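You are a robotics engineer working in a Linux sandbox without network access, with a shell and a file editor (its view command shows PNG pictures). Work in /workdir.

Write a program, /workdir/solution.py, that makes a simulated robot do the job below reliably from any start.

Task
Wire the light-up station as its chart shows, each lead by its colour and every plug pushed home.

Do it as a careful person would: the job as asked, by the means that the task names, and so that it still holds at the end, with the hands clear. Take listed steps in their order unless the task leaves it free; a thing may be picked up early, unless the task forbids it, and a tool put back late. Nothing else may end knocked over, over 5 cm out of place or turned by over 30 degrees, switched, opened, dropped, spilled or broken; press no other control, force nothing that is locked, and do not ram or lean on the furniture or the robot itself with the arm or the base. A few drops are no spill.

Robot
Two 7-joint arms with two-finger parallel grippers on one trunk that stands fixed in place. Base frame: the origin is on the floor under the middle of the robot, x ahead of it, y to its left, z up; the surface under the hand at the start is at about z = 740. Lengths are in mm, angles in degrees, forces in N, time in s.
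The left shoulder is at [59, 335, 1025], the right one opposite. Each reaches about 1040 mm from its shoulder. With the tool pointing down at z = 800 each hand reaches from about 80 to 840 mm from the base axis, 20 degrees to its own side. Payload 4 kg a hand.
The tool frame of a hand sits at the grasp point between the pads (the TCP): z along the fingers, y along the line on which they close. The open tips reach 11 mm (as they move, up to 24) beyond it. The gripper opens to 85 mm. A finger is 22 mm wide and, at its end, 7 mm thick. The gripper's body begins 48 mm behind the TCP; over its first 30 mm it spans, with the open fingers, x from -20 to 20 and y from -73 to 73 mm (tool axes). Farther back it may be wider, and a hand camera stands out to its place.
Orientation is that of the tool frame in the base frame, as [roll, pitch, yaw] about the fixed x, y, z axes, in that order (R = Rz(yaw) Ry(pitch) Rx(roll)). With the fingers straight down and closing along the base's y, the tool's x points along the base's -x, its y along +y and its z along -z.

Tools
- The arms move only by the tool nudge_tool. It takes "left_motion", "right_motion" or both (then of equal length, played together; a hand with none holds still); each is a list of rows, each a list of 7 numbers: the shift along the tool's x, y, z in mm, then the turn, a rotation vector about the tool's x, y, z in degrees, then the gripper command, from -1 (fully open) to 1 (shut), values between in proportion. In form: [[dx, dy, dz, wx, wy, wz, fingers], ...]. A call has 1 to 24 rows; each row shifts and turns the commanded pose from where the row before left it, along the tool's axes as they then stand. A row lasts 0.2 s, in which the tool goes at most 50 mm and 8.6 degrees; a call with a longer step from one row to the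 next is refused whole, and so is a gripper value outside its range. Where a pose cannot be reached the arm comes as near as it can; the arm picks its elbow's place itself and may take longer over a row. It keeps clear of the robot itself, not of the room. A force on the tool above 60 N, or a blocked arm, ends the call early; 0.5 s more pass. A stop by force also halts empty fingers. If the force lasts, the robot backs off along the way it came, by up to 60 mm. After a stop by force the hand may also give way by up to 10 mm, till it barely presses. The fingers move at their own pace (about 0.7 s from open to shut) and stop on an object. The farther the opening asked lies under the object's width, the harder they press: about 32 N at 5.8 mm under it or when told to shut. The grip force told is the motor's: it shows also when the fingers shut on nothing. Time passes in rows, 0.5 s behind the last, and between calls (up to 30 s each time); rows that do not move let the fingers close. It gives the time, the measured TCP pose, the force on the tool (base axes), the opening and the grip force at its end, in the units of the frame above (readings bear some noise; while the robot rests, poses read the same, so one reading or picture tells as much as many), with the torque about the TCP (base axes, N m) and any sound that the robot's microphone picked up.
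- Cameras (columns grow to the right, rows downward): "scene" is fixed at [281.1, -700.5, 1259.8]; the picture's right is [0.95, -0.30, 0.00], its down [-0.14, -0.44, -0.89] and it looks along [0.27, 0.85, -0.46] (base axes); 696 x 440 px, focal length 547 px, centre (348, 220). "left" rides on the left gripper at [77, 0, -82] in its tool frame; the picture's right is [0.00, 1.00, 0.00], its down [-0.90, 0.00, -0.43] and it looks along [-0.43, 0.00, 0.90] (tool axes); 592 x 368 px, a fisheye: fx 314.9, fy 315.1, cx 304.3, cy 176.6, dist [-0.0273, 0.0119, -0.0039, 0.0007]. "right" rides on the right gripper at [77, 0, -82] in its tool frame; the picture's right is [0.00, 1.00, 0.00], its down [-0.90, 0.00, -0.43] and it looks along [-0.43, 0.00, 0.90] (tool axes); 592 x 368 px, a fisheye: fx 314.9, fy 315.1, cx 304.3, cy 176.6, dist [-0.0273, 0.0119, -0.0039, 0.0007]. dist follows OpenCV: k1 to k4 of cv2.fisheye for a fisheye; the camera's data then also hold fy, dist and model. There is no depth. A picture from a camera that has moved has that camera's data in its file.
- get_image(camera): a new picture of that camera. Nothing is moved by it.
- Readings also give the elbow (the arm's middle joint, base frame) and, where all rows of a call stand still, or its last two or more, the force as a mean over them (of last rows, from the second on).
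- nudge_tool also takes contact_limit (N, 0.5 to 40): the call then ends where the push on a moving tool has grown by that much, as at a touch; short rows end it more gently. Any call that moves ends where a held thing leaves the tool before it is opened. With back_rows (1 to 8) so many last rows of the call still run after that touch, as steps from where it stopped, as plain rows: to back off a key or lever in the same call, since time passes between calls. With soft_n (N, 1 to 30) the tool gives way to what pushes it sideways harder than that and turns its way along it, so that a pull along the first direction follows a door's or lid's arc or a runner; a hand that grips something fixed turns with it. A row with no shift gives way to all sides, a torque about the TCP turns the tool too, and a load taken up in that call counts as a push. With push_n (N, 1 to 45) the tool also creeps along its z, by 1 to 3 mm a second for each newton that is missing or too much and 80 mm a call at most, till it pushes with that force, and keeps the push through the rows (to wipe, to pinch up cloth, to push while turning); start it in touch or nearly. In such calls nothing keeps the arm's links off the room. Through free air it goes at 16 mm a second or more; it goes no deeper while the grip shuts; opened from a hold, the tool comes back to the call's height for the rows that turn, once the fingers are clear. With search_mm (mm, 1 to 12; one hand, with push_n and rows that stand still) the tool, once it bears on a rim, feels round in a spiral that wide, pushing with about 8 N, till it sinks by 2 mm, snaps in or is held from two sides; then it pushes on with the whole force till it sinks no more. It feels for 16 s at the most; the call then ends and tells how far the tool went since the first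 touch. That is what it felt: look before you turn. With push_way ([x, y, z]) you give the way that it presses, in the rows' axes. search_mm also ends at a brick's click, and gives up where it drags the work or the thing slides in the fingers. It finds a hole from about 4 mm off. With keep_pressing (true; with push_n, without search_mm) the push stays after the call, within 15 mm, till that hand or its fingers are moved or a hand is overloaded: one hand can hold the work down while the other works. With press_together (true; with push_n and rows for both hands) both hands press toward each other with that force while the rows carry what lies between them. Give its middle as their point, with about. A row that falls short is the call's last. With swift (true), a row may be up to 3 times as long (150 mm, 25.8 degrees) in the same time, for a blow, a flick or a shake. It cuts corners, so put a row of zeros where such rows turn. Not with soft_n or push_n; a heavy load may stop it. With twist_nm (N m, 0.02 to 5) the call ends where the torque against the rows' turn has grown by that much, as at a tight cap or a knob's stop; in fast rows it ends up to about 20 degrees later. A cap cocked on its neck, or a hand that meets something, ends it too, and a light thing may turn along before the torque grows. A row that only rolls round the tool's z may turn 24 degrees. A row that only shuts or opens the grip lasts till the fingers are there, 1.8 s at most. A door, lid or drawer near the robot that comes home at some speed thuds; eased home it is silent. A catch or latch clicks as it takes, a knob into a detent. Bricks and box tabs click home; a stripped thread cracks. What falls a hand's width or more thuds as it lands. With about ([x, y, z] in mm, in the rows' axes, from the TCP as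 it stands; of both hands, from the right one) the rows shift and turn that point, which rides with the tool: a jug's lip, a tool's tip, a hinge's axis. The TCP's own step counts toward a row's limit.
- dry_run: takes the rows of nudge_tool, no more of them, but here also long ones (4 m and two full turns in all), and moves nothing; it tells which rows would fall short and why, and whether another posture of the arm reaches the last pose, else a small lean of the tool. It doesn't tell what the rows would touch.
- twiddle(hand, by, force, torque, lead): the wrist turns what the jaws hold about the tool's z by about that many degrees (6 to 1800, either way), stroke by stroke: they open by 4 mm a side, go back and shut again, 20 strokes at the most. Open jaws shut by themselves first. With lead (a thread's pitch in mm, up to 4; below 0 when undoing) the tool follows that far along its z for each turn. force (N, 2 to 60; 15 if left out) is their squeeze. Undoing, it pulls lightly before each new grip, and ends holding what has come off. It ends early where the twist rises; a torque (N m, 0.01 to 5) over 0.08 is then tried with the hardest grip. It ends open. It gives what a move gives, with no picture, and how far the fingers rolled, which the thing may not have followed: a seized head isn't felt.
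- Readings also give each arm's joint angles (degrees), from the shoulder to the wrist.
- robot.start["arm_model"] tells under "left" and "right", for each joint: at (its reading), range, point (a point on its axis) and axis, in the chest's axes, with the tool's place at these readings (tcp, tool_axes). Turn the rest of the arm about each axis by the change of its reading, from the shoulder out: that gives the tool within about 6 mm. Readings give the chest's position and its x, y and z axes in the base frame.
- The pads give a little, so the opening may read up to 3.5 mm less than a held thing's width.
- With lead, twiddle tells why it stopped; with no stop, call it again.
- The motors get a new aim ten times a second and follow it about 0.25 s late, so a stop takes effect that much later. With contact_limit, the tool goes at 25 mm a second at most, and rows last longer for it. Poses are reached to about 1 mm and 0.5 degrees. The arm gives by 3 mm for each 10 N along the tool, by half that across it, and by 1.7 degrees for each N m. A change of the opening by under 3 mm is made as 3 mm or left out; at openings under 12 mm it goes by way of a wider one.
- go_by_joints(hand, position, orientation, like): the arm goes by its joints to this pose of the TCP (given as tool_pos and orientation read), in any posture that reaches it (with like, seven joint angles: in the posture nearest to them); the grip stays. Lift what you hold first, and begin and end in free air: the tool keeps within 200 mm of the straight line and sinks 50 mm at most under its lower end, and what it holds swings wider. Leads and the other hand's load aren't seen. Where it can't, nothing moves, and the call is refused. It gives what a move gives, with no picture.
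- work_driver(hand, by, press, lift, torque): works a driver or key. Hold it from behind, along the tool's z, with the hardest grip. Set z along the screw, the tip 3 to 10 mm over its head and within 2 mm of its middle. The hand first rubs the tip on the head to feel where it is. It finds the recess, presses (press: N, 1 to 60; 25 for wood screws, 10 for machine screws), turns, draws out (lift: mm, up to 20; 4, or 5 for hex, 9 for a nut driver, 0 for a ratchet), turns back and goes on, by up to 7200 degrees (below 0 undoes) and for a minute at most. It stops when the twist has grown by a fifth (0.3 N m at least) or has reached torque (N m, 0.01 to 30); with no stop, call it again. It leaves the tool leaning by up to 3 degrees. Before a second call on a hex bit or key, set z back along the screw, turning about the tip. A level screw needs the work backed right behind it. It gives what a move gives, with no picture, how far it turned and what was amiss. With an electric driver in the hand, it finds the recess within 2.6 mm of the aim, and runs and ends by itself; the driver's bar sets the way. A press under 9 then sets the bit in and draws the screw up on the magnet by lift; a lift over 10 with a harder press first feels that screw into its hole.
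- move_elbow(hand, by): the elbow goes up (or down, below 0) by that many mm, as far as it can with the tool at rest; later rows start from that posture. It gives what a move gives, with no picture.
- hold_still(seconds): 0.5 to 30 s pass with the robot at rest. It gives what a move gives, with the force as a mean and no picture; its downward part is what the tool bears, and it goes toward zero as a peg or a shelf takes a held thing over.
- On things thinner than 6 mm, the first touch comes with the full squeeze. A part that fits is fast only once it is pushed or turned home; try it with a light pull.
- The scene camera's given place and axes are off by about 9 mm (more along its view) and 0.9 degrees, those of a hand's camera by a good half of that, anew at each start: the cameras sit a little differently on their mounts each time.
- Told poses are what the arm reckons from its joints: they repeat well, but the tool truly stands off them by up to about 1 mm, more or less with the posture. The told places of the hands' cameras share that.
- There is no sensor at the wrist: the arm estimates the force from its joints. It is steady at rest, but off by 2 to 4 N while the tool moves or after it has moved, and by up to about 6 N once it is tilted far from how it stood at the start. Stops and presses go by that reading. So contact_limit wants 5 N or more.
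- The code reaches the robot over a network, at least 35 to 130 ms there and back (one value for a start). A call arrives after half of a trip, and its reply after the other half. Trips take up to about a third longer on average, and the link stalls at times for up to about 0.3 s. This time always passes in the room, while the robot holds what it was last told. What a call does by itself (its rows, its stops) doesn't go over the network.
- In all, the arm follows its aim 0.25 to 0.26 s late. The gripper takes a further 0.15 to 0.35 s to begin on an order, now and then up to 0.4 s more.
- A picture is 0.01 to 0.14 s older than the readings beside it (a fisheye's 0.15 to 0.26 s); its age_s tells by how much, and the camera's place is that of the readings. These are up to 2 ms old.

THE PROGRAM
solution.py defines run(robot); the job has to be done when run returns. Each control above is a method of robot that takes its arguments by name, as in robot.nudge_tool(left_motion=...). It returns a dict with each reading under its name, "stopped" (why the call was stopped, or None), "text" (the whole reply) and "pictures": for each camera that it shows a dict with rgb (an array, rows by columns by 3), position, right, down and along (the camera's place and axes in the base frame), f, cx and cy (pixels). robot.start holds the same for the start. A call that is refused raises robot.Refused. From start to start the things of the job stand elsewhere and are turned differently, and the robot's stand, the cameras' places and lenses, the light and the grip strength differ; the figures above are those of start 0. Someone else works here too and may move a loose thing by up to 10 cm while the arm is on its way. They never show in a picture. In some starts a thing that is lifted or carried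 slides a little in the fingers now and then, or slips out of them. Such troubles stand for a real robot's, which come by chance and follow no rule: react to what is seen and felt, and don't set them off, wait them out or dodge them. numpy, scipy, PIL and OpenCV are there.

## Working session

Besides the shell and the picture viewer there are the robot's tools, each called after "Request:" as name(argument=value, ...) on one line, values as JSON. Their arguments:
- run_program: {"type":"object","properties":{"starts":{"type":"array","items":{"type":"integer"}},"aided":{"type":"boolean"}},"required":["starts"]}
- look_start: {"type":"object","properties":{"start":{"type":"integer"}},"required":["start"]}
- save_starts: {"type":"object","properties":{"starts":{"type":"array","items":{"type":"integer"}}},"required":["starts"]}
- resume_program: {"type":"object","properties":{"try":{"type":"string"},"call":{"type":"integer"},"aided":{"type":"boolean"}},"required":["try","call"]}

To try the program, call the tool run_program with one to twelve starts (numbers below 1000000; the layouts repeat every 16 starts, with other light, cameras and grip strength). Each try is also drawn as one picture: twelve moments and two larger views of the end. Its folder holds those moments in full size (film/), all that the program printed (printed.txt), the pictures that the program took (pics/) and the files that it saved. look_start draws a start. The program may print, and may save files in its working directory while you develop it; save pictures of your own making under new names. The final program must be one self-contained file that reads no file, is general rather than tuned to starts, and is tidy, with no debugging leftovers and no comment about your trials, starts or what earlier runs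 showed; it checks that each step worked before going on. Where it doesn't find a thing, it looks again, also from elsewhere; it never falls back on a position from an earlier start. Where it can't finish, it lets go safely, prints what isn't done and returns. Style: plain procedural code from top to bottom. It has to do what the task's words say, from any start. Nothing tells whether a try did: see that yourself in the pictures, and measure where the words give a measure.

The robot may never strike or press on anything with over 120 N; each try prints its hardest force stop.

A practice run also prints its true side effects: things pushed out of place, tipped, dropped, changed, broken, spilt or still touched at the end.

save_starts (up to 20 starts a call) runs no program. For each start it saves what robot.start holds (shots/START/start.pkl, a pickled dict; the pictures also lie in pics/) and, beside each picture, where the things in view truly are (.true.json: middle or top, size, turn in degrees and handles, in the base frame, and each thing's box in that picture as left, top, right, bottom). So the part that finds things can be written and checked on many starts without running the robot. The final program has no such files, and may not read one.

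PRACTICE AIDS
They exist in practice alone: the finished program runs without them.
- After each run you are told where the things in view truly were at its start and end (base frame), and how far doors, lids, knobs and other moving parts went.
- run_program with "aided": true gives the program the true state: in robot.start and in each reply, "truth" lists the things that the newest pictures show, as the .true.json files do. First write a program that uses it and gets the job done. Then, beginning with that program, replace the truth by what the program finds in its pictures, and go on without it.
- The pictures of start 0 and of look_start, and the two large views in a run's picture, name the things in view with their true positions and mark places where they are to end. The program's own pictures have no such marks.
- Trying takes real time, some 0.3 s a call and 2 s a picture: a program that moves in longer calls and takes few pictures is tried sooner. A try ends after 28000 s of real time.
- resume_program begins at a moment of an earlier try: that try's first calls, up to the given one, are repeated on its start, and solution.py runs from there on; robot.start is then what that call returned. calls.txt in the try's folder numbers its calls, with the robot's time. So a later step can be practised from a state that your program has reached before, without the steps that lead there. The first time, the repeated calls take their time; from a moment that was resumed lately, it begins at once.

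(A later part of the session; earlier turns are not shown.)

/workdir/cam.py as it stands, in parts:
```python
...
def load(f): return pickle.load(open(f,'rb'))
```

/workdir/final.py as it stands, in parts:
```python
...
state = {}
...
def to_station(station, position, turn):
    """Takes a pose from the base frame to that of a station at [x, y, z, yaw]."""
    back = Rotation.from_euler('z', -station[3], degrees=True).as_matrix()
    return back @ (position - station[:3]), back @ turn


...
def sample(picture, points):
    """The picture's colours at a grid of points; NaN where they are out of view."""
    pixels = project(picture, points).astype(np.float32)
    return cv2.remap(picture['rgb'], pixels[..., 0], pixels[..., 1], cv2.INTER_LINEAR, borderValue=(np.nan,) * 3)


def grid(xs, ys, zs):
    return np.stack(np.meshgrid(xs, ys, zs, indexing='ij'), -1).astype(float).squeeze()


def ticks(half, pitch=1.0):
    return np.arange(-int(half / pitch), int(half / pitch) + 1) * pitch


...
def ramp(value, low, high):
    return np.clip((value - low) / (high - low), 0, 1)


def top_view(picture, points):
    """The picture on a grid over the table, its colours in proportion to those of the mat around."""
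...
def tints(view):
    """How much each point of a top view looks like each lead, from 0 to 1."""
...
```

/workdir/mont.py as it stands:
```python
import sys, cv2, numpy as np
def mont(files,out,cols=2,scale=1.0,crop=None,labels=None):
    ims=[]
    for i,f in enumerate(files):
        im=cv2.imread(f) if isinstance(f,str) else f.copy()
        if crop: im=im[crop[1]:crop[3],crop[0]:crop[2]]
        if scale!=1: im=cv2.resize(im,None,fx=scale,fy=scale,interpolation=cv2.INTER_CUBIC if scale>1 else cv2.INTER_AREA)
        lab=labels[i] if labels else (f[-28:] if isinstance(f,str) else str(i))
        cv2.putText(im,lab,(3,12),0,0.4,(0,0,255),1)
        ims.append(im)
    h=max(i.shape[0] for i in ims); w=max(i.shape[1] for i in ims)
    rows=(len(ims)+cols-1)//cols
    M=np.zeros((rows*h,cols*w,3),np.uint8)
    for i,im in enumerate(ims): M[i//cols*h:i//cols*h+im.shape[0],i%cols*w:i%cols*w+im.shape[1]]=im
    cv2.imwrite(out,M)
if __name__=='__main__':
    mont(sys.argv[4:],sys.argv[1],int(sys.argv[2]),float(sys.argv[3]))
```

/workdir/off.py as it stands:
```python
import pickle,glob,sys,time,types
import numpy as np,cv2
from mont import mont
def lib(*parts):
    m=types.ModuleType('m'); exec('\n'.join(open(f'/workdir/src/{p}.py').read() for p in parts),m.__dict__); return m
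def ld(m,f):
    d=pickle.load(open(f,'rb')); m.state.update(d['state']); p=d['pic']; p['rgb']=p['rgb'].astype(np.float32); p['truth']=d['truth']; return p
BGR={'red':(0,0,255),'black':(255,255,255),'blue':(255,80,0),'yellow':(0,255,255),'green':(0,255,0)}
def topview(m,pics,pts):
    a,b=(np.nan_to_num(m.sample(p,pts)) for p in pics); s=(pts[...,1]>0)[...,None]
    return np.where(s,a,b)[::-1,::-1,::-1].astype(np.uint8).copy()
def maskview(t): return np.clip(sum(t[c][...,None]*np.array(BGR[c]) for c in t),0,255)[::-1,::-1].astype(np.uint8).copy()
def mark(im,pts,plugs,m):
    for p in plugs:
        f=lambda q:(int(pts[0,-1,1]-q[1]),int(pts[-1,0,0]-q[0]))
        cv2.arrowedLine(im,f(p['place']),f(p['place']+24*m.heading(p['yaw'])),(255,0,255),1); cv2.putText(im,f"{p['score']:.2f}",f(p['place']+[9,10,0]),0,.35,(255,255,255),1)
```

Request:
run_program(starts=[811208,811209,811210,811211,811212,811213,811214,811215])

```text
start 811208: the program ran to its end; ended at 468 s after 312 calls; force stops 0; side effects: none; picture: runs/056_start811208/film.png
truly, at the start (base frame, mm): red lead middle [607.0, 56.0, 743.0]; red plug middle [636.0, 256.0, 746.0], turned -8.0 degrees; red plug middle [570.0, -142.0, 748.0], turned 169.0 degrees; blue lead middle [576.0, -39.0, 742.0]; blue plug middle [567.0, 161.0, 745.0], turned 2.0 degrees; blue plug middle [584.0, -240.0, 745.0], turned -178.0 degrees; black lead middle [491.0, 41.0, 742.0]; black plug middle [475.0, 242.0, 746.0], turned 4.0 degrees; black plug middle [504.0, -160.0, 746.0], turned -176.0 degrees; yellow lead middle [470.0, -28.0, 742.0]; yellow plug middle [461.0, 175.0, 746.0], turned 2.0 degrees; yellow plug middle [476.0, -231.0, 746.0], turned -178.0 degrees; green lead middle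 [423.0, -36.0, 742.0]; green plug middle [413.0, 167.0, 745.0], turned 2.0 degrees; green plug middle [431.0, -239.0, 745.0], turned -178.0 degrees
truly, at the end (base frame, mm): red lead middle [541.0, 119.0, 758.0]; red plug middle [646.0, 175.0, 776.0], turned -90.0 degrees; red plug middle [646.0, 66.0, 776.0], turned -90.0 degrees; blue lead middle [540.0, -96.0, 757.0]; blue plug middle [646.0, -66.0, 776.0], turned -90.0 degrees; blue plug middle [646.0, -130.0, 775.0], turned -89.0 degrees; black lead middle [540.0, 163.0, 758.0]; black plug middle [646.0, 217.0, 775.0], turned -90.0 degrees; black plug middle [646.0, 110.0, 776.0], turned -90.0 degrees; yellow lead middle [543.0, -98.0, 760.0]; yellow plug middle [648.0, -22.0, 776.0], turned -90.0 degrees; yellow plug middle [648.0, -172.0, 776.0], turned -90.0 degrees; green lead middle [567.0, -117.0, 767.0]; green plug middle [648.0, 22.0, 776.0], turned -90.0 degrees; green plug middle [649.0, -256.0, 776.0], turned -90.0 degrees; brass guide plate middle [500.0, -445.0, 744.0], turned -86.0 degrees
All five leads are plugged in.

start 811209: the program ran to its end; ended at 371 s after 261 calls; force stops 0; side effects: none; picture: runs/056_start811209/film.png
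truly, at the start (base frame, mm): red lead middle [606.0, -73.0, 742.0]; red plug middle [613.0, 128.0, 746.0], turned -2.0 degrees; red plug middle [597.0, -274.0, 746.0], turned 178.0 degrees; blue lead middle [552.0, -81.0, 742.0]; blue plug middle [553.0, 120.0, 745.0], turned -1.0 degrees; blue plug middle [549.0, -282.0, 745.0], turned 179.0 degrees; black lead middle [511.0, -47.0, 742.0]; black plug middle [511.0, 154.0, 746.0], turned 0.0 degrees; black plug middle [511.0, -249.0, 746.0], turned -180.0 degrees; yellow lead middle [478.0, -52.0, 742.0]; yellow plug middle [478.0, 151.0, 746.0], turned 0.0 degrees; yellow plug middle [476.0, -255.0, 746.0], turned 180.0 degrees; green lead middle [430.0, -1.0, 742.0]; green plug middle [446.0, 202.0, 745.0], turned -5.0 degrees; green plug middle [413.0, -204.0, 745.0], turned 175.0 degrees
truly, at the end (base frame, mm): red lead middle [541.0, 70.0, 758.0]; red plug middle [646.0, 125.0, 776.0], turned -90.0 degrees; red plug middle [646.0, 16.0, 776.0], turned -90.0 degrees; blue lead middle [540.0, -147.0, 758.0]; blue plug middle [646.0, -116.0, 776.0], turned -90.0 degrees; blue plug middle [646.0, -180.0, 776.0], turned -90.0 degrees; black lead middle [540.0, 114.0, 759.0]; black plug middle [646.0, 167.0, 776.0], turned -90.0 degrees; black plug middle [646.0, 60.0, 776.0], turned -90.0 degrees; yellow lead middle [543.0, -147.0, 760.0]; yellow plug middle [648.0, -72.0, 776.0], turned -90.0 degrees; yellow plug middle [648.0, -222.0, 776.0], turned -90.0 degrees; green lead middle [567.0, -167.0, 768.0]; green plug middle [648.0, -28.0, 776.0], turned -90.0 degrees; green plug middle [649.0, -306.0, 776.0], turned -90.0 degrees; brass guide plate middle [500.0, -495.0, 744.0], turned -86.0 degrees
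All five leads are plugged in.

start 811210: the program ran to its end; ended at 403 s after 274 calls; force stops 0; side effects: none; picture: runs/056_start811210/film.png
truly, at the start (base frame, mm): red lead middle [669.0, -22.0, 742.0]; red plug middle [681.0, 179.0, 746.0], turned -4.0 degrees; red plug middle [655.0, -223.0, 746.0], turned 176.0 degrees; blue lead middle [599.0, -95.0, 742.0]; blue plug middle [607.0, 106.0, 745.0], turned -2.0 degrees; blue plug middle [590.0, -295.0, 745.0], turned 178.0 degrees; black lead middle [563.0, -31.0, 742.0]; black plug middle [561.0, 170.0, 746.0], turned 0.0 degrees; black plug middle [562.0, -233.0, 746.0], turned -180.0 degrees; yellow lead middle [518.0, -62.0, 742.0]; yellow plug middle [517.0, 141.0, 746.0], turned 0.0 degrees; yellow plug middle [517.0, -265.0, 746.0], turned -180.0 degrees; green lead middle [478.0, -10.0, 742.0]; green plug middle [484.0, 193.0, 745.0], turned -2.0 degrees; green plug middle [470.0, -214.0, 745.0], turned 178.0 degrees; brass guide plate middle [550.0, -495.0, 744.0], turned -86.0 degrees
truly, at the end (base frame, mm): red lead middle [591.0, 70.0, 758.0]; red plug middle [696.0, 125.0, 776.0], turned -90.0 degrees; red plug middle [696.0, 16.0, 776.0], turned -90.0 degrees; blue lead middle [589.0, -147.0, 759.0]; blue plug middle [696.0, -116.0, 776.0], turned -91.0 degrees; blue plug middle [696.0, -180.0, 776.0], turned -89.0 degrees; black lead middle [590.0, 114.0, 759.0]; black plug middle [696.0, 167.0, 776.0], turned -90.0 degrees; black plug middle [696.0, 60.0, 776.0], turned -90.0 degrees; yellow lead middle [593.0, -147.0, 760.0]; yellow plug middle [698.0, -72.0, 776.0], turned -90.0 degrees; yellow plug middle [698.0, -222.0, 776.0], turned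 -90.0 degrees; green lead middle [617.0, -168.0, 768.0]; green plug middle [698.0, -28.0, 776.0], turned -90.0 degrees; green plug middle [699.0, -306.0, 776.0], turned -90.0 degrees; brass guide plate middle [550.0, -495.0, 744.0], turned -86.0 degrees
All five leads are plugged in.

start 811211: the program ran to its end; ended at 404 s after 285 calls; force stops 0; side effects: none; picture: runs/056_start811211/film.png
truly, at the start (base frame, mm): red lead middle [595.0, 56.0, 742.0]; red plug middle [595.0, 257.0, 746.0], turned 0.0 degrees; red plug middle [594.0, -146.0, 746.0], turned 180.0 degrees; blue lead middle [559.0, -37.0, 742.0]; blue plug middle [555.0, 164.0, 745.0], turned 1.0 degrees; blue plug middle [561.0, -238.0, 745.0], turned -179.0 degrees; black lead middle [509.0, 17.0, 742.0]; black plug middle [504.0, 219.0, 746.0], turned 1.0 degrees; black plug middle [512.0, -184.0, 746.0], turned -179.0 degrees; yellow lead middle [460.0, -23.0, 742.0]; yellow plug middle [455.0, 180.0, 746.0], turned 1.0 degrees; yellow plug middle [463.0, -226.0, 746.0], turned -179.0 degrees; green lead middle [422.0, -18.0, 742.0]; green plug middle [410.0, 185.0, 745.0], turned 3.0 degrees; green plug middle [433.0, -221.0, 745.0], turned -177.0 degrees; brass guide plate middle [500.0, -445.0, 744.0], turned -86.0 degrees
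truly, at the end (base frame, mm): red lead middle [541.0, 120.0, 758.0]; red plug middle [646.0, 175.0, 776.0], turned -90.0 degrees; red plug middle [646.0, 66.0, 776.0], turned -90.0 degrees; blue lead middle [540.0, -96.0, 758.0]; blue plug middle [646.0, -66.0, 776.0], turned -90.0 degrees; blue plug middle [646.0, -130.0, 776.0], turned -90.0 degrees; black lead middle [540.0, 164.0, 759.0]; black plug middle [646.0, 217.0, 776.0], turned -90.0 degrees; black plug middle [646.0, 110.0, 776.0], turned -90.0 degrees; yellow lead middle [543.0, -98.0, 760.0]; yellow plug middle [648.0, -22.0, 775.0], turned -90.0 degrees; yellow plug middle [648.0, -172.0, 776.0], turned -90.0 degrees; green lead middle [567.0, -118.0, 767.0]; green plug middle [648.0, 22.0, 776.0], turned -90.0 degrees; green plug middle [648.0, -256.0, 776.0], turned -90.0 degrees; brass guide plate middle [500.0, -445.0, 744.0], turned -86.0 degrees
All five leads are plugged in.

start 811212: the program ran to its end; ended at 562 s after 385 calls; force stops 0; side effects: none; picture: runs/056_start811212/film.png
truly, at the start (base frame, mm): red lead middle [635.0, -16.0, 742.0]; red plug middle [637.0, 185.0, 746.0], turned -1.0 degrees; red plug middle [632.0, -217.0, 746.0], turned 179.0 degrees; blue lead middle [537.0, 44.0, 742.0]; blue plug middle [525.0, 245.0, 745.0], turned 3.0 degrees; blue plug middle [547.0, -157.0, 745.0], turned -177.0 degrees; black lead middle [620.0, 52.0, 742.0]; black plug middle [628.0, 253.0, 746.0], turned -3.0 degrees; black plug middle [610.0, -149.0, 746.0], turned 178.0 degrees; yellow lead middle [456.0, 23.0, 742.0]; yellow plug middle [454.0, 226.0, 746.0], turned 0.0 degrees; yellow plug middle [456.0, -180.0, 746.0], turned -180.0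 degrees; green lead middle [489.0, -46.0, 742.0]; green plug middle [486.0, 158.0, 745.0], turned 1.0 degrees; green plug middle [491.0, -249.0, 745.0], turned -179.0 degrees; brass guide plate middle [500.0, -445.0, 744.0], turned -86.0 degrees
truly, at the end (base frame, mm): red lead middle [541.0, 117.0, 758.0]; red plug middle [646.0, 175.0, 776.0], turned -90.0 degrees; red plug middle [646.0, 66.0, 776.0], turned -90.0 degrees; blue lead middle [540.0, -99.0, 758.0]; blue plug middle [646.0, -66.0, 776.0], turned -90.0 degrees; blue plug middle [646.0, -130.0, 776.0], turned -89.0 degrees; black lead middle [540.0, 163.0, 759.0]; black plug middle [646.0, 217.0, 776.0], turned -90.0 degrees; black plug middle [646.0, 110.0, 776.0], turned -90.0 degrees; yellow lead middle [543.0, -97.0, 760.0]; yellow plug middle [648.0, -22.0, 776.0], turned -90.0 degrees; yellow plug middle [648.0, -172.0, 776.0], turned -90.0 degrees; green lead middle [567.0, -117.0, 767.0]; green plug middle [648.0, 22.0, 776.0], turned -90.0 degrees; green plug middle [648.0, -256.0, 776.0], turned -90.0 degrees; brass guide plate middle [500.0, -445.0, 744.0], turned -86.0 degrees
All five leads are plugged in.

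start 811213: the program ran to its end; ended at 400 s after 279 calls; force stops 0; side effects: none; picture: runs/056_start811213/film.png
truly, at the start (base frame, mm): red lead middle [620.0, 8.0, 742.0]; red plug middle [617.0, 209.0, 746.0], turned 1.0 degrees; red plug middle [622.0, -193.0, 746.0], turned -179.0 degrees; blue lead middle [549.0, -36.0, 742.0]; blue plug middle [549.0, 165.0, 745.0], turned 0.0 degrees; blue plug middle [547.0, -237.0, 745.0], turned 180.0 degrees; black lead middle [505.0, 54.0, 742.0]; black plug middle [501.0, 255.0, 746.0], turned 1.0 degrees; black plug middle [507.0, -148.0, 746.0], turned -179.0 degrees; yellow lead middle [469.0, -12.0, 742.0]; yellow plug middle [466.0, 191.0, 746.0], turned 1.0 degrees; yellow plug middle [471.0, -215.0, 746.0], turned -179.0 degrees; green lead middle [420.0, 2.0, 742.0]; green plug middle [406.0, 205.0, 745.0], turned 4.0 degrees; green plug middle [432.0, -201.0, 745.0], turned -176.0 degrees
truly, at the end (base frame, mm): red lead middle [541.0, 120.0, 758.0]; red plug middle [646.0, 175.0, 776.0], turned -90.0 degrees; red plug middle [646.0, 66.0, 776.0], turned -90.0 degrees; blue lead middle [540.0, -96.0, 758.0]; blue plug middle [646.0, -66.0, 776.0], turned -90.0 degrees; blue plug middle [646.0, -130.0, 776.0], turned -89.0 degrees; black lead middle [540.0, 164.0, 759.0]; black plug middle [646.0, 217.0, 776.0], turned -90.0 degrees; black plug middle [646.0, 110.0, 776.0], turned -90.0 degrees; yellow lead middle [543.0, -98.0, 760.0]; yellow plug middle [648.0, -22.0, 776.0], turned -90.0 degrees; yellow plug middle [648.0, -172.0, 776.0], turned -90.0 degrees; green lead middle [567.0, -117.0, 767.0]; green plug middle [648.0, 22.0, 776.0], turned -90.0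 degrees; green plug middle [648.0, -256.0, 776.0], turned -90.0 degrees; brass guide plate middle [500.0, -445.0, 744.0], turned -86.0 degrees
All five leads are plugged in.

start 811214: the program ran to its end; ended at 477 s after 339 calls; force stops 0; side effects: none; picture: runs/056_start811214/film.png
truly, at the start (base frame, mm): red lead middle [626.0, 6.0, 742.0]; red plug middle [612.0, 206.0, 746.0], turned 6.0 degrees; red plug middle [636.0, -195.0, 746.0], turned -177.0 degrees; blue lead middle [604.0, -92.0, 742.0]; blue plug middle [609.0, 109.0, 745.0], turned -2.0 degrees; blue plug middle [596.0, -293.0, 745.0], turned 178.0 degrees; black lead middle [556.0, 9.0, 742.0]; black plug middle [545.0, 210.0, 746.0], turned 3.0 degrees; black plug middle [564.0, -192.0, 746.0], turned -177.0 degrees; yellow lead middle [473.0, -33.0, 742.0]; yellow plug middle [478.0, 170.0, 746.0], turned -2.0 degrees; yellow plug middle [466.0, -236.0, 746.0], turned 178.0 degrees; green lead middle [428.0, -1.0, 742.0]; green plug middle [446.0, 202.0, 745.0], turned -5.0 degrees; green plug middle [408.0, -203.0, 745.0], turned 175.0 degrees; brass guide plate middle [500.0, -495.0, 744.0], turned -86.0 degrees
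truly, at the end (base frame, mm): red lead middle [541.0, 70.0, 758.0]; red plug middle [646.0, 125.0, 776.0], turned -90.0 degrees; red plug middle [646.0, 16.0, 776.0], turned -90.0 degrees; blue lead middle [540.0, -147.0, 759.0]; blue plug middle [646.0, -116.0, 776.0], turned -90.0 degrees; blue plug middle [646.0, -180.0, 777.0], turned -89.0 degrees; black lead middle [540.0, 112.0, 759.0]; black plug middle [646.0, 167.0, 776.0], turned -90.0 degrees; black plug middle [646.0, 60.0, 776.0], turned -90.0 degrees; yellow lead middle [543.0, -148.0, 760.0]; yellow plug middle [648.0, -72.0, 776.0], turned -90.0 degrees; yellow plug middle [648.0, -222.0, 776.0], turned -90.0 degrees; green lead middle [567.0, -167.0, 767.0]; green plug middle [648.0, -28.0, 776.0], turned -90.0 degrees; green plug middle [649.0, -306.0, 776.0], turned -90.0 degrees; brass guide plate middle [500.0, -495.0, 744.0], turned -86.0 degrees
All five leads are plugged in.

start 811215: the program ran to its end; ended at 543 s after 351 calls; force stops 0; side effects: none; picture: runs/056_start811215/film.png
truly, at the start (base frame, mm): red lead middle [622.0, -64.0, 742.0]; red plug middle [636.0, 137.0, 746.0], turned -4.0 degrees; red plug middle [607.0, -264.0, 746.0], turned 176.0 degrees; blue lead middle [532.0, -56.0, 744.0]; blue plug middle [515.0, 144.0, 745.0], turned 3.0 degrees; blue plug middle [540.0, -256.0, 745.0], turned 178.0 degrees; black lead middle [550.0, -51.0, 742.0]; black plug middle [595.0, 145.0, 746.0], turned -15.0 degrees; black plug middle [495.0, -243.0, 746.0], turned 170.0 degrees; yellow lead middle [465.0, -132.0, 742.0]; yellow plug middle [460.0, 71.0, 746.0], turned 1.0 degrees; yellow plug middle [468.0, -335.0, 746.0], turned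 -179.0 degrees; green lead middle [429.0, -138.0, 742.0]; green plug middle [430.0, 65.0, 745.0], turned 0.0 degrees; green plug middle [427.0, -342.0, 745.0], turned 180.0 degrees; brass guide plate middle [500.0, -545.0, 744.0], turned -86.0 degrees
truly, at the end (base frame, mm): red lead middle [541.0, 19.0, 757.0]; red plug middle [646.0, 75.0, 776.0], turned -90.0 degrees; red plug middle [646.0, -34.0, 776.0], turned -90.0 degrees; blue lead middle [540.0, -195.0, 758.0]; blue plug middle [646.0, -166.0, 776.0], turned -91.0 degrees; blue plug middle [646.0, -230.0, 776.0], turned -90.0 degrees; black lead middle [540.0, 64.0, 759.0]; black plug middle [646.0, 117.0, 776.0], turned -90.0 degrees; black plug middle [646.0, 10.0, 776.0], turned -90.0 degrees; yellow lead middle [543.0, -199.0, 760.0]; yellow plug middle [648.0, -122.0, 776.0], turned -90.0 degrees; yellow plug middle [648.0, -272.0, 776.0], turned -90.0 degrees; green lead middle [567.0, -217.0, 767.0]; green plug middle [648.0, -78.0, 776.0], turned -90.0 degrees; green plug middle [649.0, -356.0, 776.0], turned -90.0 degrees; brass guide plate middle [500.0, -545.0, 744.0], turned -86.0 degrees
All five leads are plugged in.
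```

```bash
cd /workdir && md5sum solution.py sol_055.py; ls runs/055_start811200; sed -n '95,101p' runs/055_start811200/calls.txt | cut -c1-260; for d in runs/05[56]*; do echo "$d pics $(ls $d/pics/*.png | wc -l) snap $(grep -c snap $d/calls.txt) pop $(grep -c pop $d/calls.txt) thud $(grep -c thud $d/calls.txt) left $(grep -ciE 'left the|slip|leaves' $d/calls.txt)"; done; cat runs/05[56]*/calls.txt | grep -oiE 'stopped[^:]*: .{0,70}' | sed 's/row [0-9]*//; s/(.* hand)//' | sort | uniq -c
```

```text
dff4f1dbc46641a32b6dbb800994b764  solution.py
dff4f1dbc46641a32b6dbb800994b764  sol_055.py
calls.txt
film
film.png
pics
printed.txt
solution.py
95 119.8 s nudge_tool
96 120.8 s hold_still
97 120.9 s get_image
98 121.6 s nudge_tool
99 122.6 s nudge_tool
100 123.4 s nudge_tool
101 124.3 s nudge_tool
runs/055_start811200 pics 52 snap 0 pop 0 thud 0 left 0
runs/055_start811201 pics 47 snap 0 pop 0 thud 0 left 0
runs/055_start811202 pics 47 snap 0 pop 0 thud 0 left 0
runs/055_start811203 pics 50 snap 0 pop 0 thud 0 left 0
runs/055_start811204 pics 51 snap 0 pop 0 thud 0 left 0
runs/055_start811205 pics 48 snap 0 pop 0 thud 0 left 0
runs/055_start811206 pics 50 snap 0 pop 0 thud 0 left 0
runs/055_start811207 pics 51 snap 0 pop 0 thud 0 left 0
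runs/056_start811208 pics 53 snap 0 pop 0 thud 0 left 0
runs/056_start811209 pics 45 snap 0 pop 0 thud 0 left 0
runs/056_start811210 pics 47 snap 0 pop 0 thud 0 left 0
runs/056_start811211 pics 48 snap 0 pop 0 thud 0 left 0
runs/056_start811212 pics 58 snap 0 pop 0 thud 0 left 0
runs/056_start811213 pics 48 snap 0 pop 0 thud 0 left 0
runs/056_start811214 pics 57 snap 0 pop 0 thud 0 left 0
runs/056_start811215 pics 59 snap 0 pop 0 thud 0 left 0
```

View /workdir/runs/056_start811212/film.png

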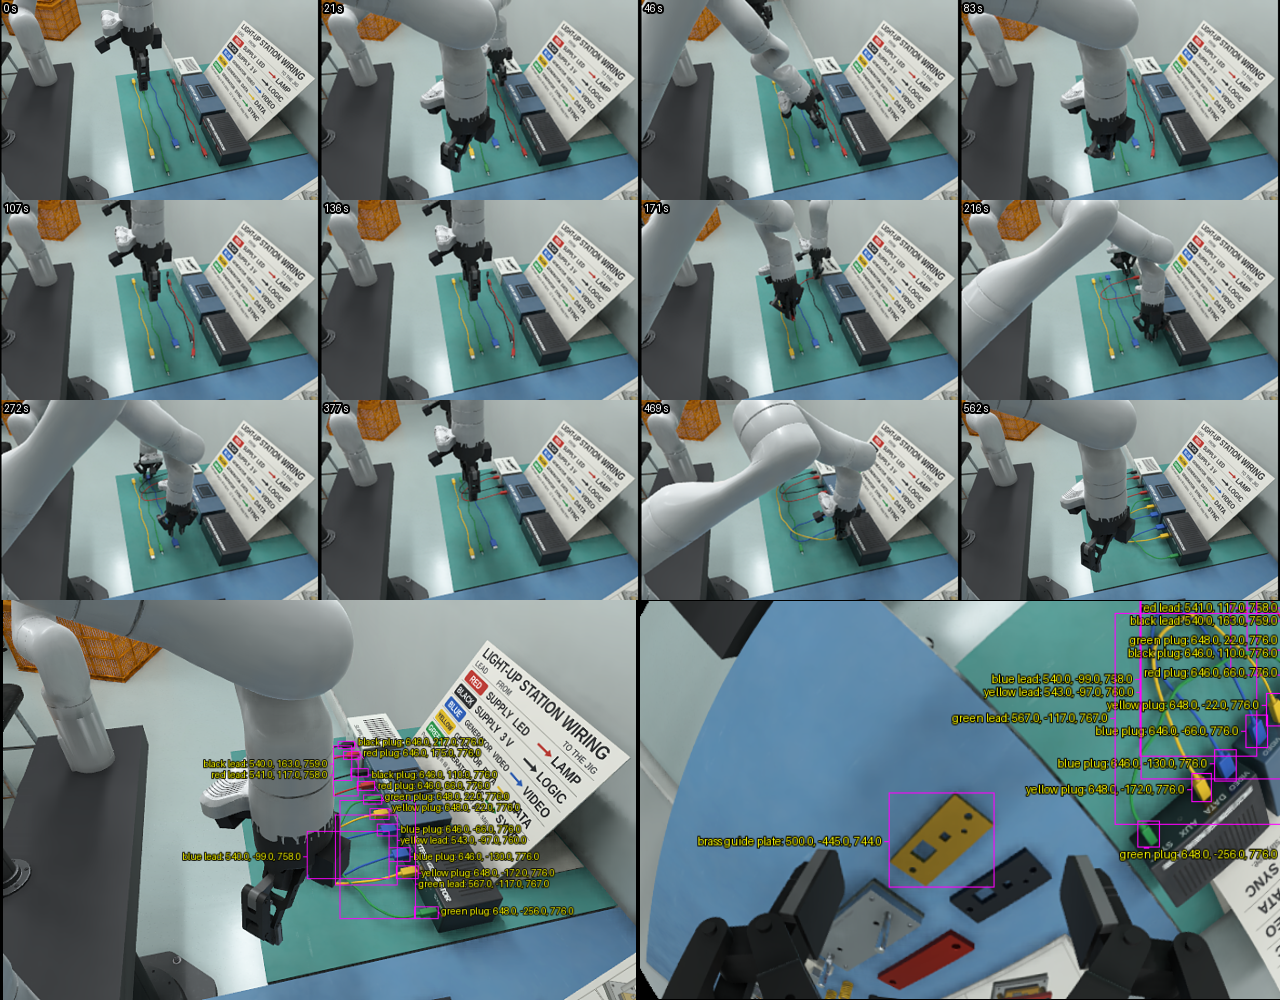

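```bash
cd /workdir && python3 - <<'E'
import glob,json,numpy as np
for d in sorted(glob.glob('runs/05[56]*')):
    P=[(f.split('/')[-1],json.load(open(f))) for f in sorted(glob.glob(d+'/pics/*.json')) if not f.split('/')[-1].startswith('000')]
    s=''
    for n,c in P[16:]:
        z=c['position'][2]
        s+= 'S' if z>1040 else 't' if z>905 else 'L'
    print(d[5:],s.replace('SS',' '),'| takes',s.count('t'),'looks',s.count('L'))
E
```

```text
055_start811200  t ttLL tL tt tt ttLL tt  | takes 12 looks 5
055_start811201   tt ttLL tt ttLL tt  | takes 10 looks 4
055_start811202   ttLL tt tt ttLL tt  | takes 10 looks 4
055_start811203   t ttLL tt ttLL tt tt  | takes 11 looks 4
055_start811204  t t ttLL tt tt ttLL tt  | takes 12 looks 4
055_start811205  t tt ttLL tt ttLL tt  | takes 11 looks 4
055_start811206   t tt ttLL tt ttLL tt  | takes 11 looks 4
055_start811207  tt ttLL tt ttLL    tt  | takes 10 looks 4
056_start811208   t tt ttLL tt t ttLL tt  | takes 12 looks 4
056_start811209  ttLL tt ttLL tt tt  | takes 10 looks 4
056_start811210   ttLL tt ttLL tt tt  | takes 10 looks 4
056_start811211  t ttLL tt tt ttLL tt  | takes 11 looks 4
056_start811212    t tt tt tt  ttLL ttLL tt  | takes 13 looks 4
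056_start811213  t ttLL tt ttLL tt tt  | takes 11 looks 4
056_start811214   t t ttLL tL tt tt ttLL tt  | takes 13 looks 5
056_start811215   t t t tt ttLL tt t ttLL tt  | takes 14 looks 4
```

```bash
cd /workdir && python3 - <<'E'
import glob,json,numpy as np,cv2
def seq(d):
    P=[f for f in sorted(glob.glob(d+'/pics/*.json')) if not f.split('/')[-1].startswith('000')][16:]
    return [(f,'S' if (z:=json.load(open(f))['position'][2])>1040 else 't' if z>905 else 'L') for f in P]
row=[]
for d in ('runs/055_start811200','runs/056_start811214'):
    for f in [f for f,k in seq(d) if k=='L'][:3]:
        im=cv2.resize(cv2.imread(f[:-4]+'png')[140:300,245:365],None,fx=2,fy=2); cv2.putText(im,d[-6:]+' '+f.split('/')[-1][:-5],(3,16),0,.5,(0,0,255),1); row.append(im)
row2=[]
for f in [f for f,k in seq('runs/056_start811212') if k=='t'][1:7]:
    im=cv2.resize(cv2.imread(f[:-4]+'png')[20:340,185:425],None,fx=1,fy=1); cv2.putText(im,'811212 '+f.split('/')[-1][:-5],(3,16),0,.5,(0,0,255),1); row2.append(im)
cv2.imwrite('v/a.png',np.vstack([np.hstack(row),np.hstack(row2)]))
E
```

```text
(no output)
```

View /workdir/v/a.png

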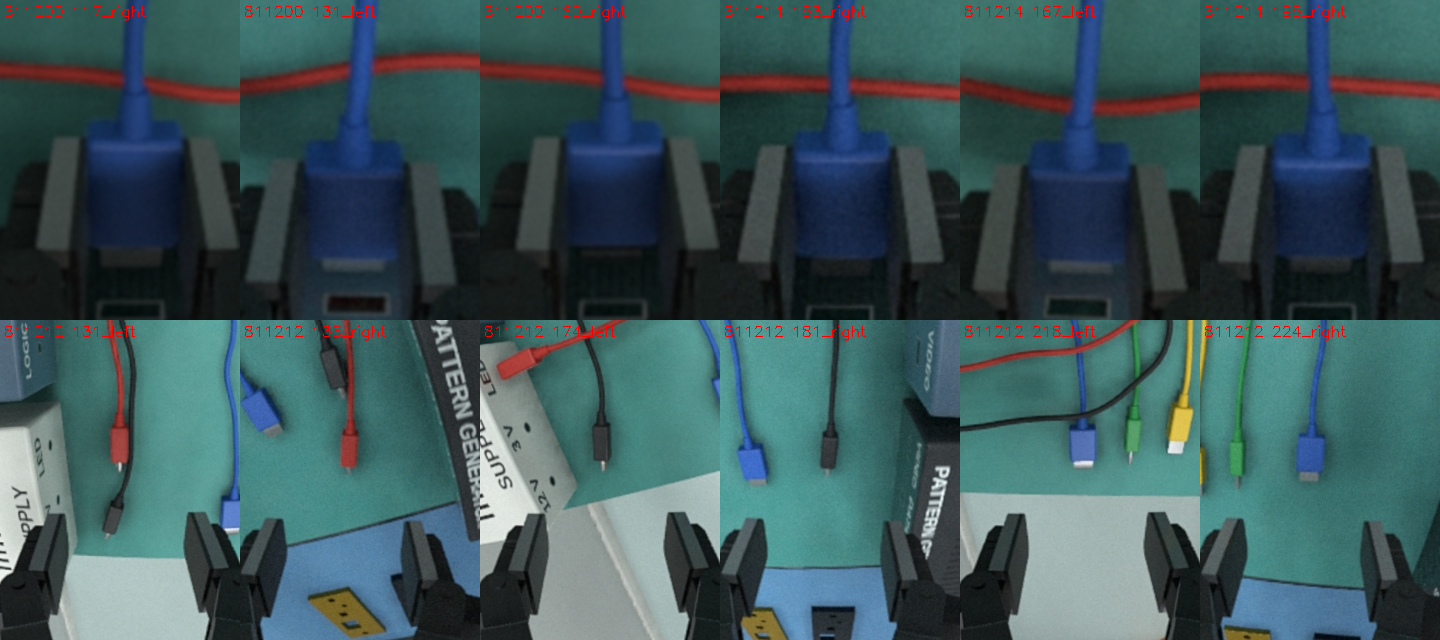

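```bash
cd /workdir && cat > t21.py <<'E'
from off import *
import json
m=lib('a_head','b_see')
ld(m,sorted(glob.glob('runs/047_start700010/p*_held_right.pkl'))[0]); H=m.state['now']
def looks(pat):
    for d in sorted(glob.glob(pat)):
        for f in [f for f in sorted(glob.glob(d+'/pics/*.json')) if not f.split('/')[-1].startswith('000')][16:]:
            c=json.load(open(f))
            if c['position'][2]>905: continue
            hand=f.split('_')[-1][:-5]; p=dict(c); p['rgb']=cv2.imread(f[:-4]+'png')[...,::-1].astype(np.float32).copy()
            place,view=m.state[hand]['mount']; V=np.column_stack([c['right'],c['down'],c['along']]); T=V@view.T
            p['hand']=hand; p['tool']=(np.array(c['position'])-T@place,T); m.state[hand]['mount error']=np.zeros(6)
            m.state[hand]['station']=np.array([p['tool'][0][0]+45,round((p['tool'][0][1]+100)/200)*0,740,0])
            pos,turn=m.to_station(m.state[hand]['station'],*p['tool'])
            lean=10*round(np.degrees(np.arcsin(turn[0,2]))/10)
            sh=pos+24*turn[:,2]+[17,0,1-11*np.sin(np.radians(lean))]
            yield f,p,sh,lean
behind=np.arange(20,56,.25)
def measure(t):
    w=.25*t.sum(1); cord=np.percentile(w[behind>42],30)
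    return .25*m.ramp(w[w<10]-cord,.7,1.7).sum()
if __name__=='__main__':
  ims=[]
  for f,p,sh,lean in looks(sys.argv[1]):
    P=sh+m.grid(-behind,m.ticks(13,.25),0); v=m.top_view(p,P); T=m.tints(v)
    c=max(m.KEYED,key=lambda c:T[c][:20].sum())
    a=measure(T[c])-6.8+.11*lean
    red,green,blue=np.moveaxis(np.log(v),-1,0)
    t2=T[c]*(1-m.ramp(red-green,.2,.6)) if c=='blue' else T[c]
    b=measure(t2)-6.8+.11*lean
    t3=np.clip(T[c]-T['red'],0,1); b3=measure(t3)-6.8+.11*lean
    if max(abs(a),abs(b))>.55:
        print(f[5:],c,lean,round(a,2),round(b,2),round(b3,2))
        ims.append(np.vstack([np.nan_to_num(m.sample(p,P))[::-1,:,::-1],np.dstack([T[c][::-1]*255]*3),np.dstack([t2[::-1]*255]*3)]).astype(np.uint8))
  cv2.imwrite('v/a.png',cv2.resize(np.hstack(ims[:12]),None,fx=1.3,fy=1.3))
E
python3 t21.py 'runs/05[56]*'
```

```text
055_start811200/pics/117_right.json blue 0 0.72 -1.01 -0.25
055_start811200/pics/131_left.json blue 10 0.15 0.59 0.31
055_start811200/pics/160_right.json blue 0 0.19 -1.02 -0.57
055_start811201/pics/154_right.json blue 0 0.59 0.59 0.59
055_start811201/pics/246_right.json yellow 0 0.55 0.55 0.55
055_start811202/pics/108_right.json blue 0 1.41 -0.15 0.53
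055_start811202/pics/121_left.json blue 0 0.19 0.69 0.44
055_start811203/pics/133_right.json blue 0 -0.13 0.62 0.12
055_start811203/pics/146_left.json blue 10 1.35 -1.51 1.31
055_start811204/pics/139_right.json blue 0 0.88 1.04 0.99
055_start811204/pics/152_left.json blue 10 0.64 0.67 0.64
055_start811205/pics/174_left.json blue 10 1.1 1.1 1.1
055_start811205/pics/265_left.json yellow 0 0.6 0.6 0.6
055_start811206/pics/176_right.json blue 0 0.92 0.92 0.92
055_start811206/pics/188_left.json blue 10 0.6 0.6 0.6
055_start811206/pics/266_right.json yellow 0 0.75 0.75 0.75
055_start811207/pics/140_right.json blue 0 -0.56 -0.56 -0.56
055_start811207/pics/232_right.json yellow 0 -0.67 -0.67 -0.67
055_start811207/pics/244_left.json yellow 0 -0.98 -0.98 -0.98
056_start811209/pics/092_right.json blue 0 0.18 0.58 0.22
056_start811209/pics/106_left.json blue 10 0.67 1.2 0.71
056_start811210/pics/123_left.json blue 20 -0.6 0.5 -0.54
056_start811210/pics/204_right.json yellow 0 -0.65 -0.65 -0.65
056_start811210/pics/216_left.json yellow 20 -0.86 -0.86 -0.86
056_start811211/pics/130_left.json blue 10 0.9 1.22 1.0
056_start811211/pics/267_left.json yellow 0 0.66 0.66 0.66
056_start811213/pics/128_left.json blue 10 2.51 -0.25 0.77
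056_start811214/pics/153_right.json blue 0 0.74 0.32 0.44
056_start811214/pics/167_left.json blue 10 1.91 0.51 1.12
056_start811215/pics/231_left.json blue 20 0.58 0.58 0.58
```

View /workdir/v/a.png

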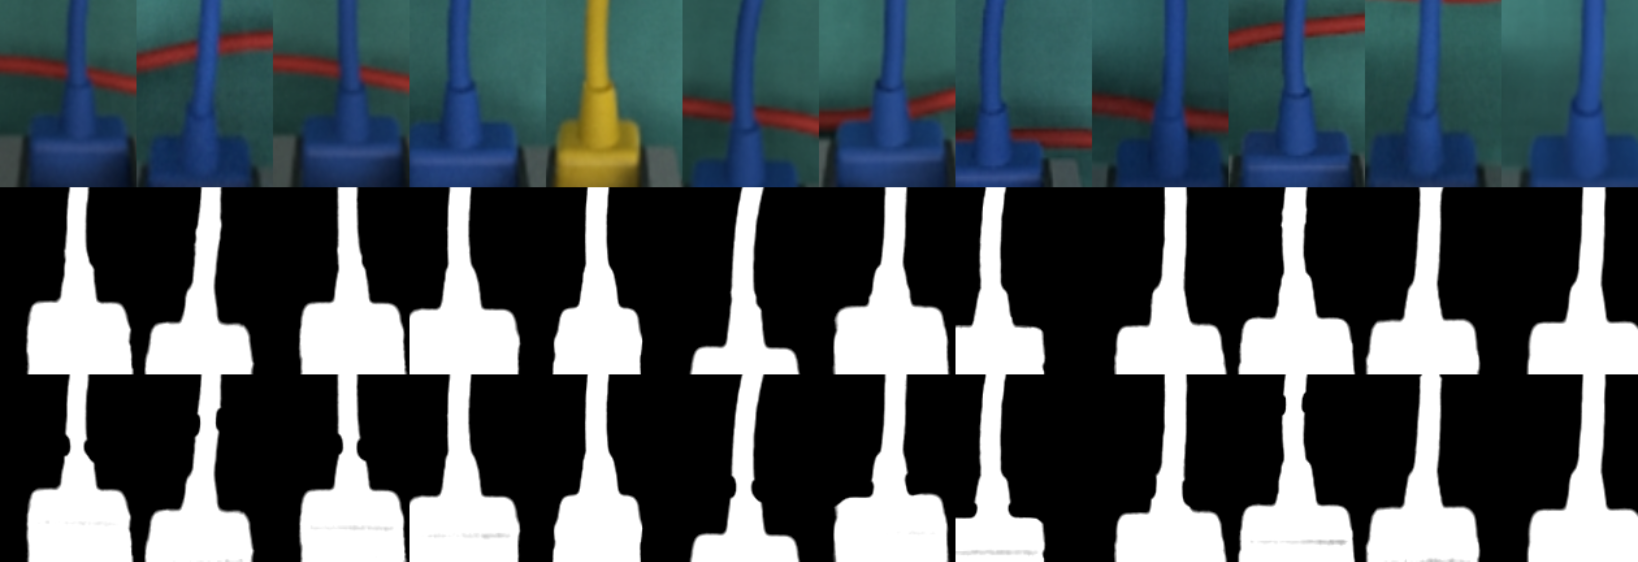

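```bash
cd /workdir && cat > t22.py <<'E'
from off import *
m=lib('a_head','b_see')
behind=np.arange(20,56,.25)
def measure(t):
    w=.25*t.sum(1); cord=np.percentile(w[behind>42],30)
    return .25*m.ramp(w[w<10]-cord,.7,1.7).sum()
R=[]
for f in sorted(glob.glob('runs/05[0-3]*/p*_needs_new_grip_*.pkl')):
    p=ld(m,f); h=m.state[p['hand']]['hold']
    if h['colour'] not in m.KEYED: continue
    pos,turn=m.to_station(m.state[p['hand']]['station'],*p['tool']); lean=h['square'][1]
    T=[t for t in p['truth'] if t['name']==h['colour']+' plug']
    if not T: continue
    T=min(T,key=lambda t:np.linalg.norm(t['centre']-p['tool'][0]))
    t=m.tints(m.top_view(p,pos+turn@h['shoulder']+m.grid(-behind,m.ticks(13,.25),0)))
    e=6.8-.11*lean; k=1.1+.04*lean
    R.append((h['colour'],T['tilt']-90,lean,(measure(t[h['colour']])-e)/k,(measure(np.clip(t[h['colour']]-t['red'],0,1))-e)/k,(measure(t[h['colour']]*(1-t['red']))-e)/k,f[5:]))
for c in m.KEYED:
    A=np.array([r[3:6] for r in R if r[0]==c and abs(r[1])<=2]); print(c,'level',len(A),'mean',A.mean(0).round(2),'sd',A.std(0).round(2),'>1',(abs(A)>1).sum(0),'>.7',(abs(A)>.7).sum(0))
    A=np.array([r[3:6] for r in R if r[0]==c and r[1]>=13]); print(c,'slid',len(A),'min',A.min(0).round(2))
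for r in R:
    if abs(r[1])<=6 and max(map(abs,r[3:6]))>.7: print(r[0],r[1],r[2],np.round(r[3:6],2),r[6])
E
python3 t22.py
```

```text
blue level 39 mean [0.12 0.13 0.13] sd [0.44 0.44 0.44] >1 [1 1 1] >.7 [1 1 1]
blue slid 9 min [1.16 1.16 1.16]
yellow level 37 mean [-0.13 -0.13 -0.13] sd [0.19 0.19 0.19] >1 [0 0 0] >.7 [0 0 0]
yellow slid 9 min [1.19 1.19 1.19]
blue 0 0.0 [2.45 2.45 2.45] 050_start15/p048_needs_new_grip_right.pkl
blue -6 0.0 [-0.83 -0.83 -0.83] 050_start8/p045_needs_new_grip_right.pkl
blue 4 10.0 [0.77 0.77 0.77] 051_start6/p037_needs_new_grip_left.pkl
blue 6 10.0 [0.99 0.99 0.99] 052_start7/p038_needs_new_grip_left.pkl
```

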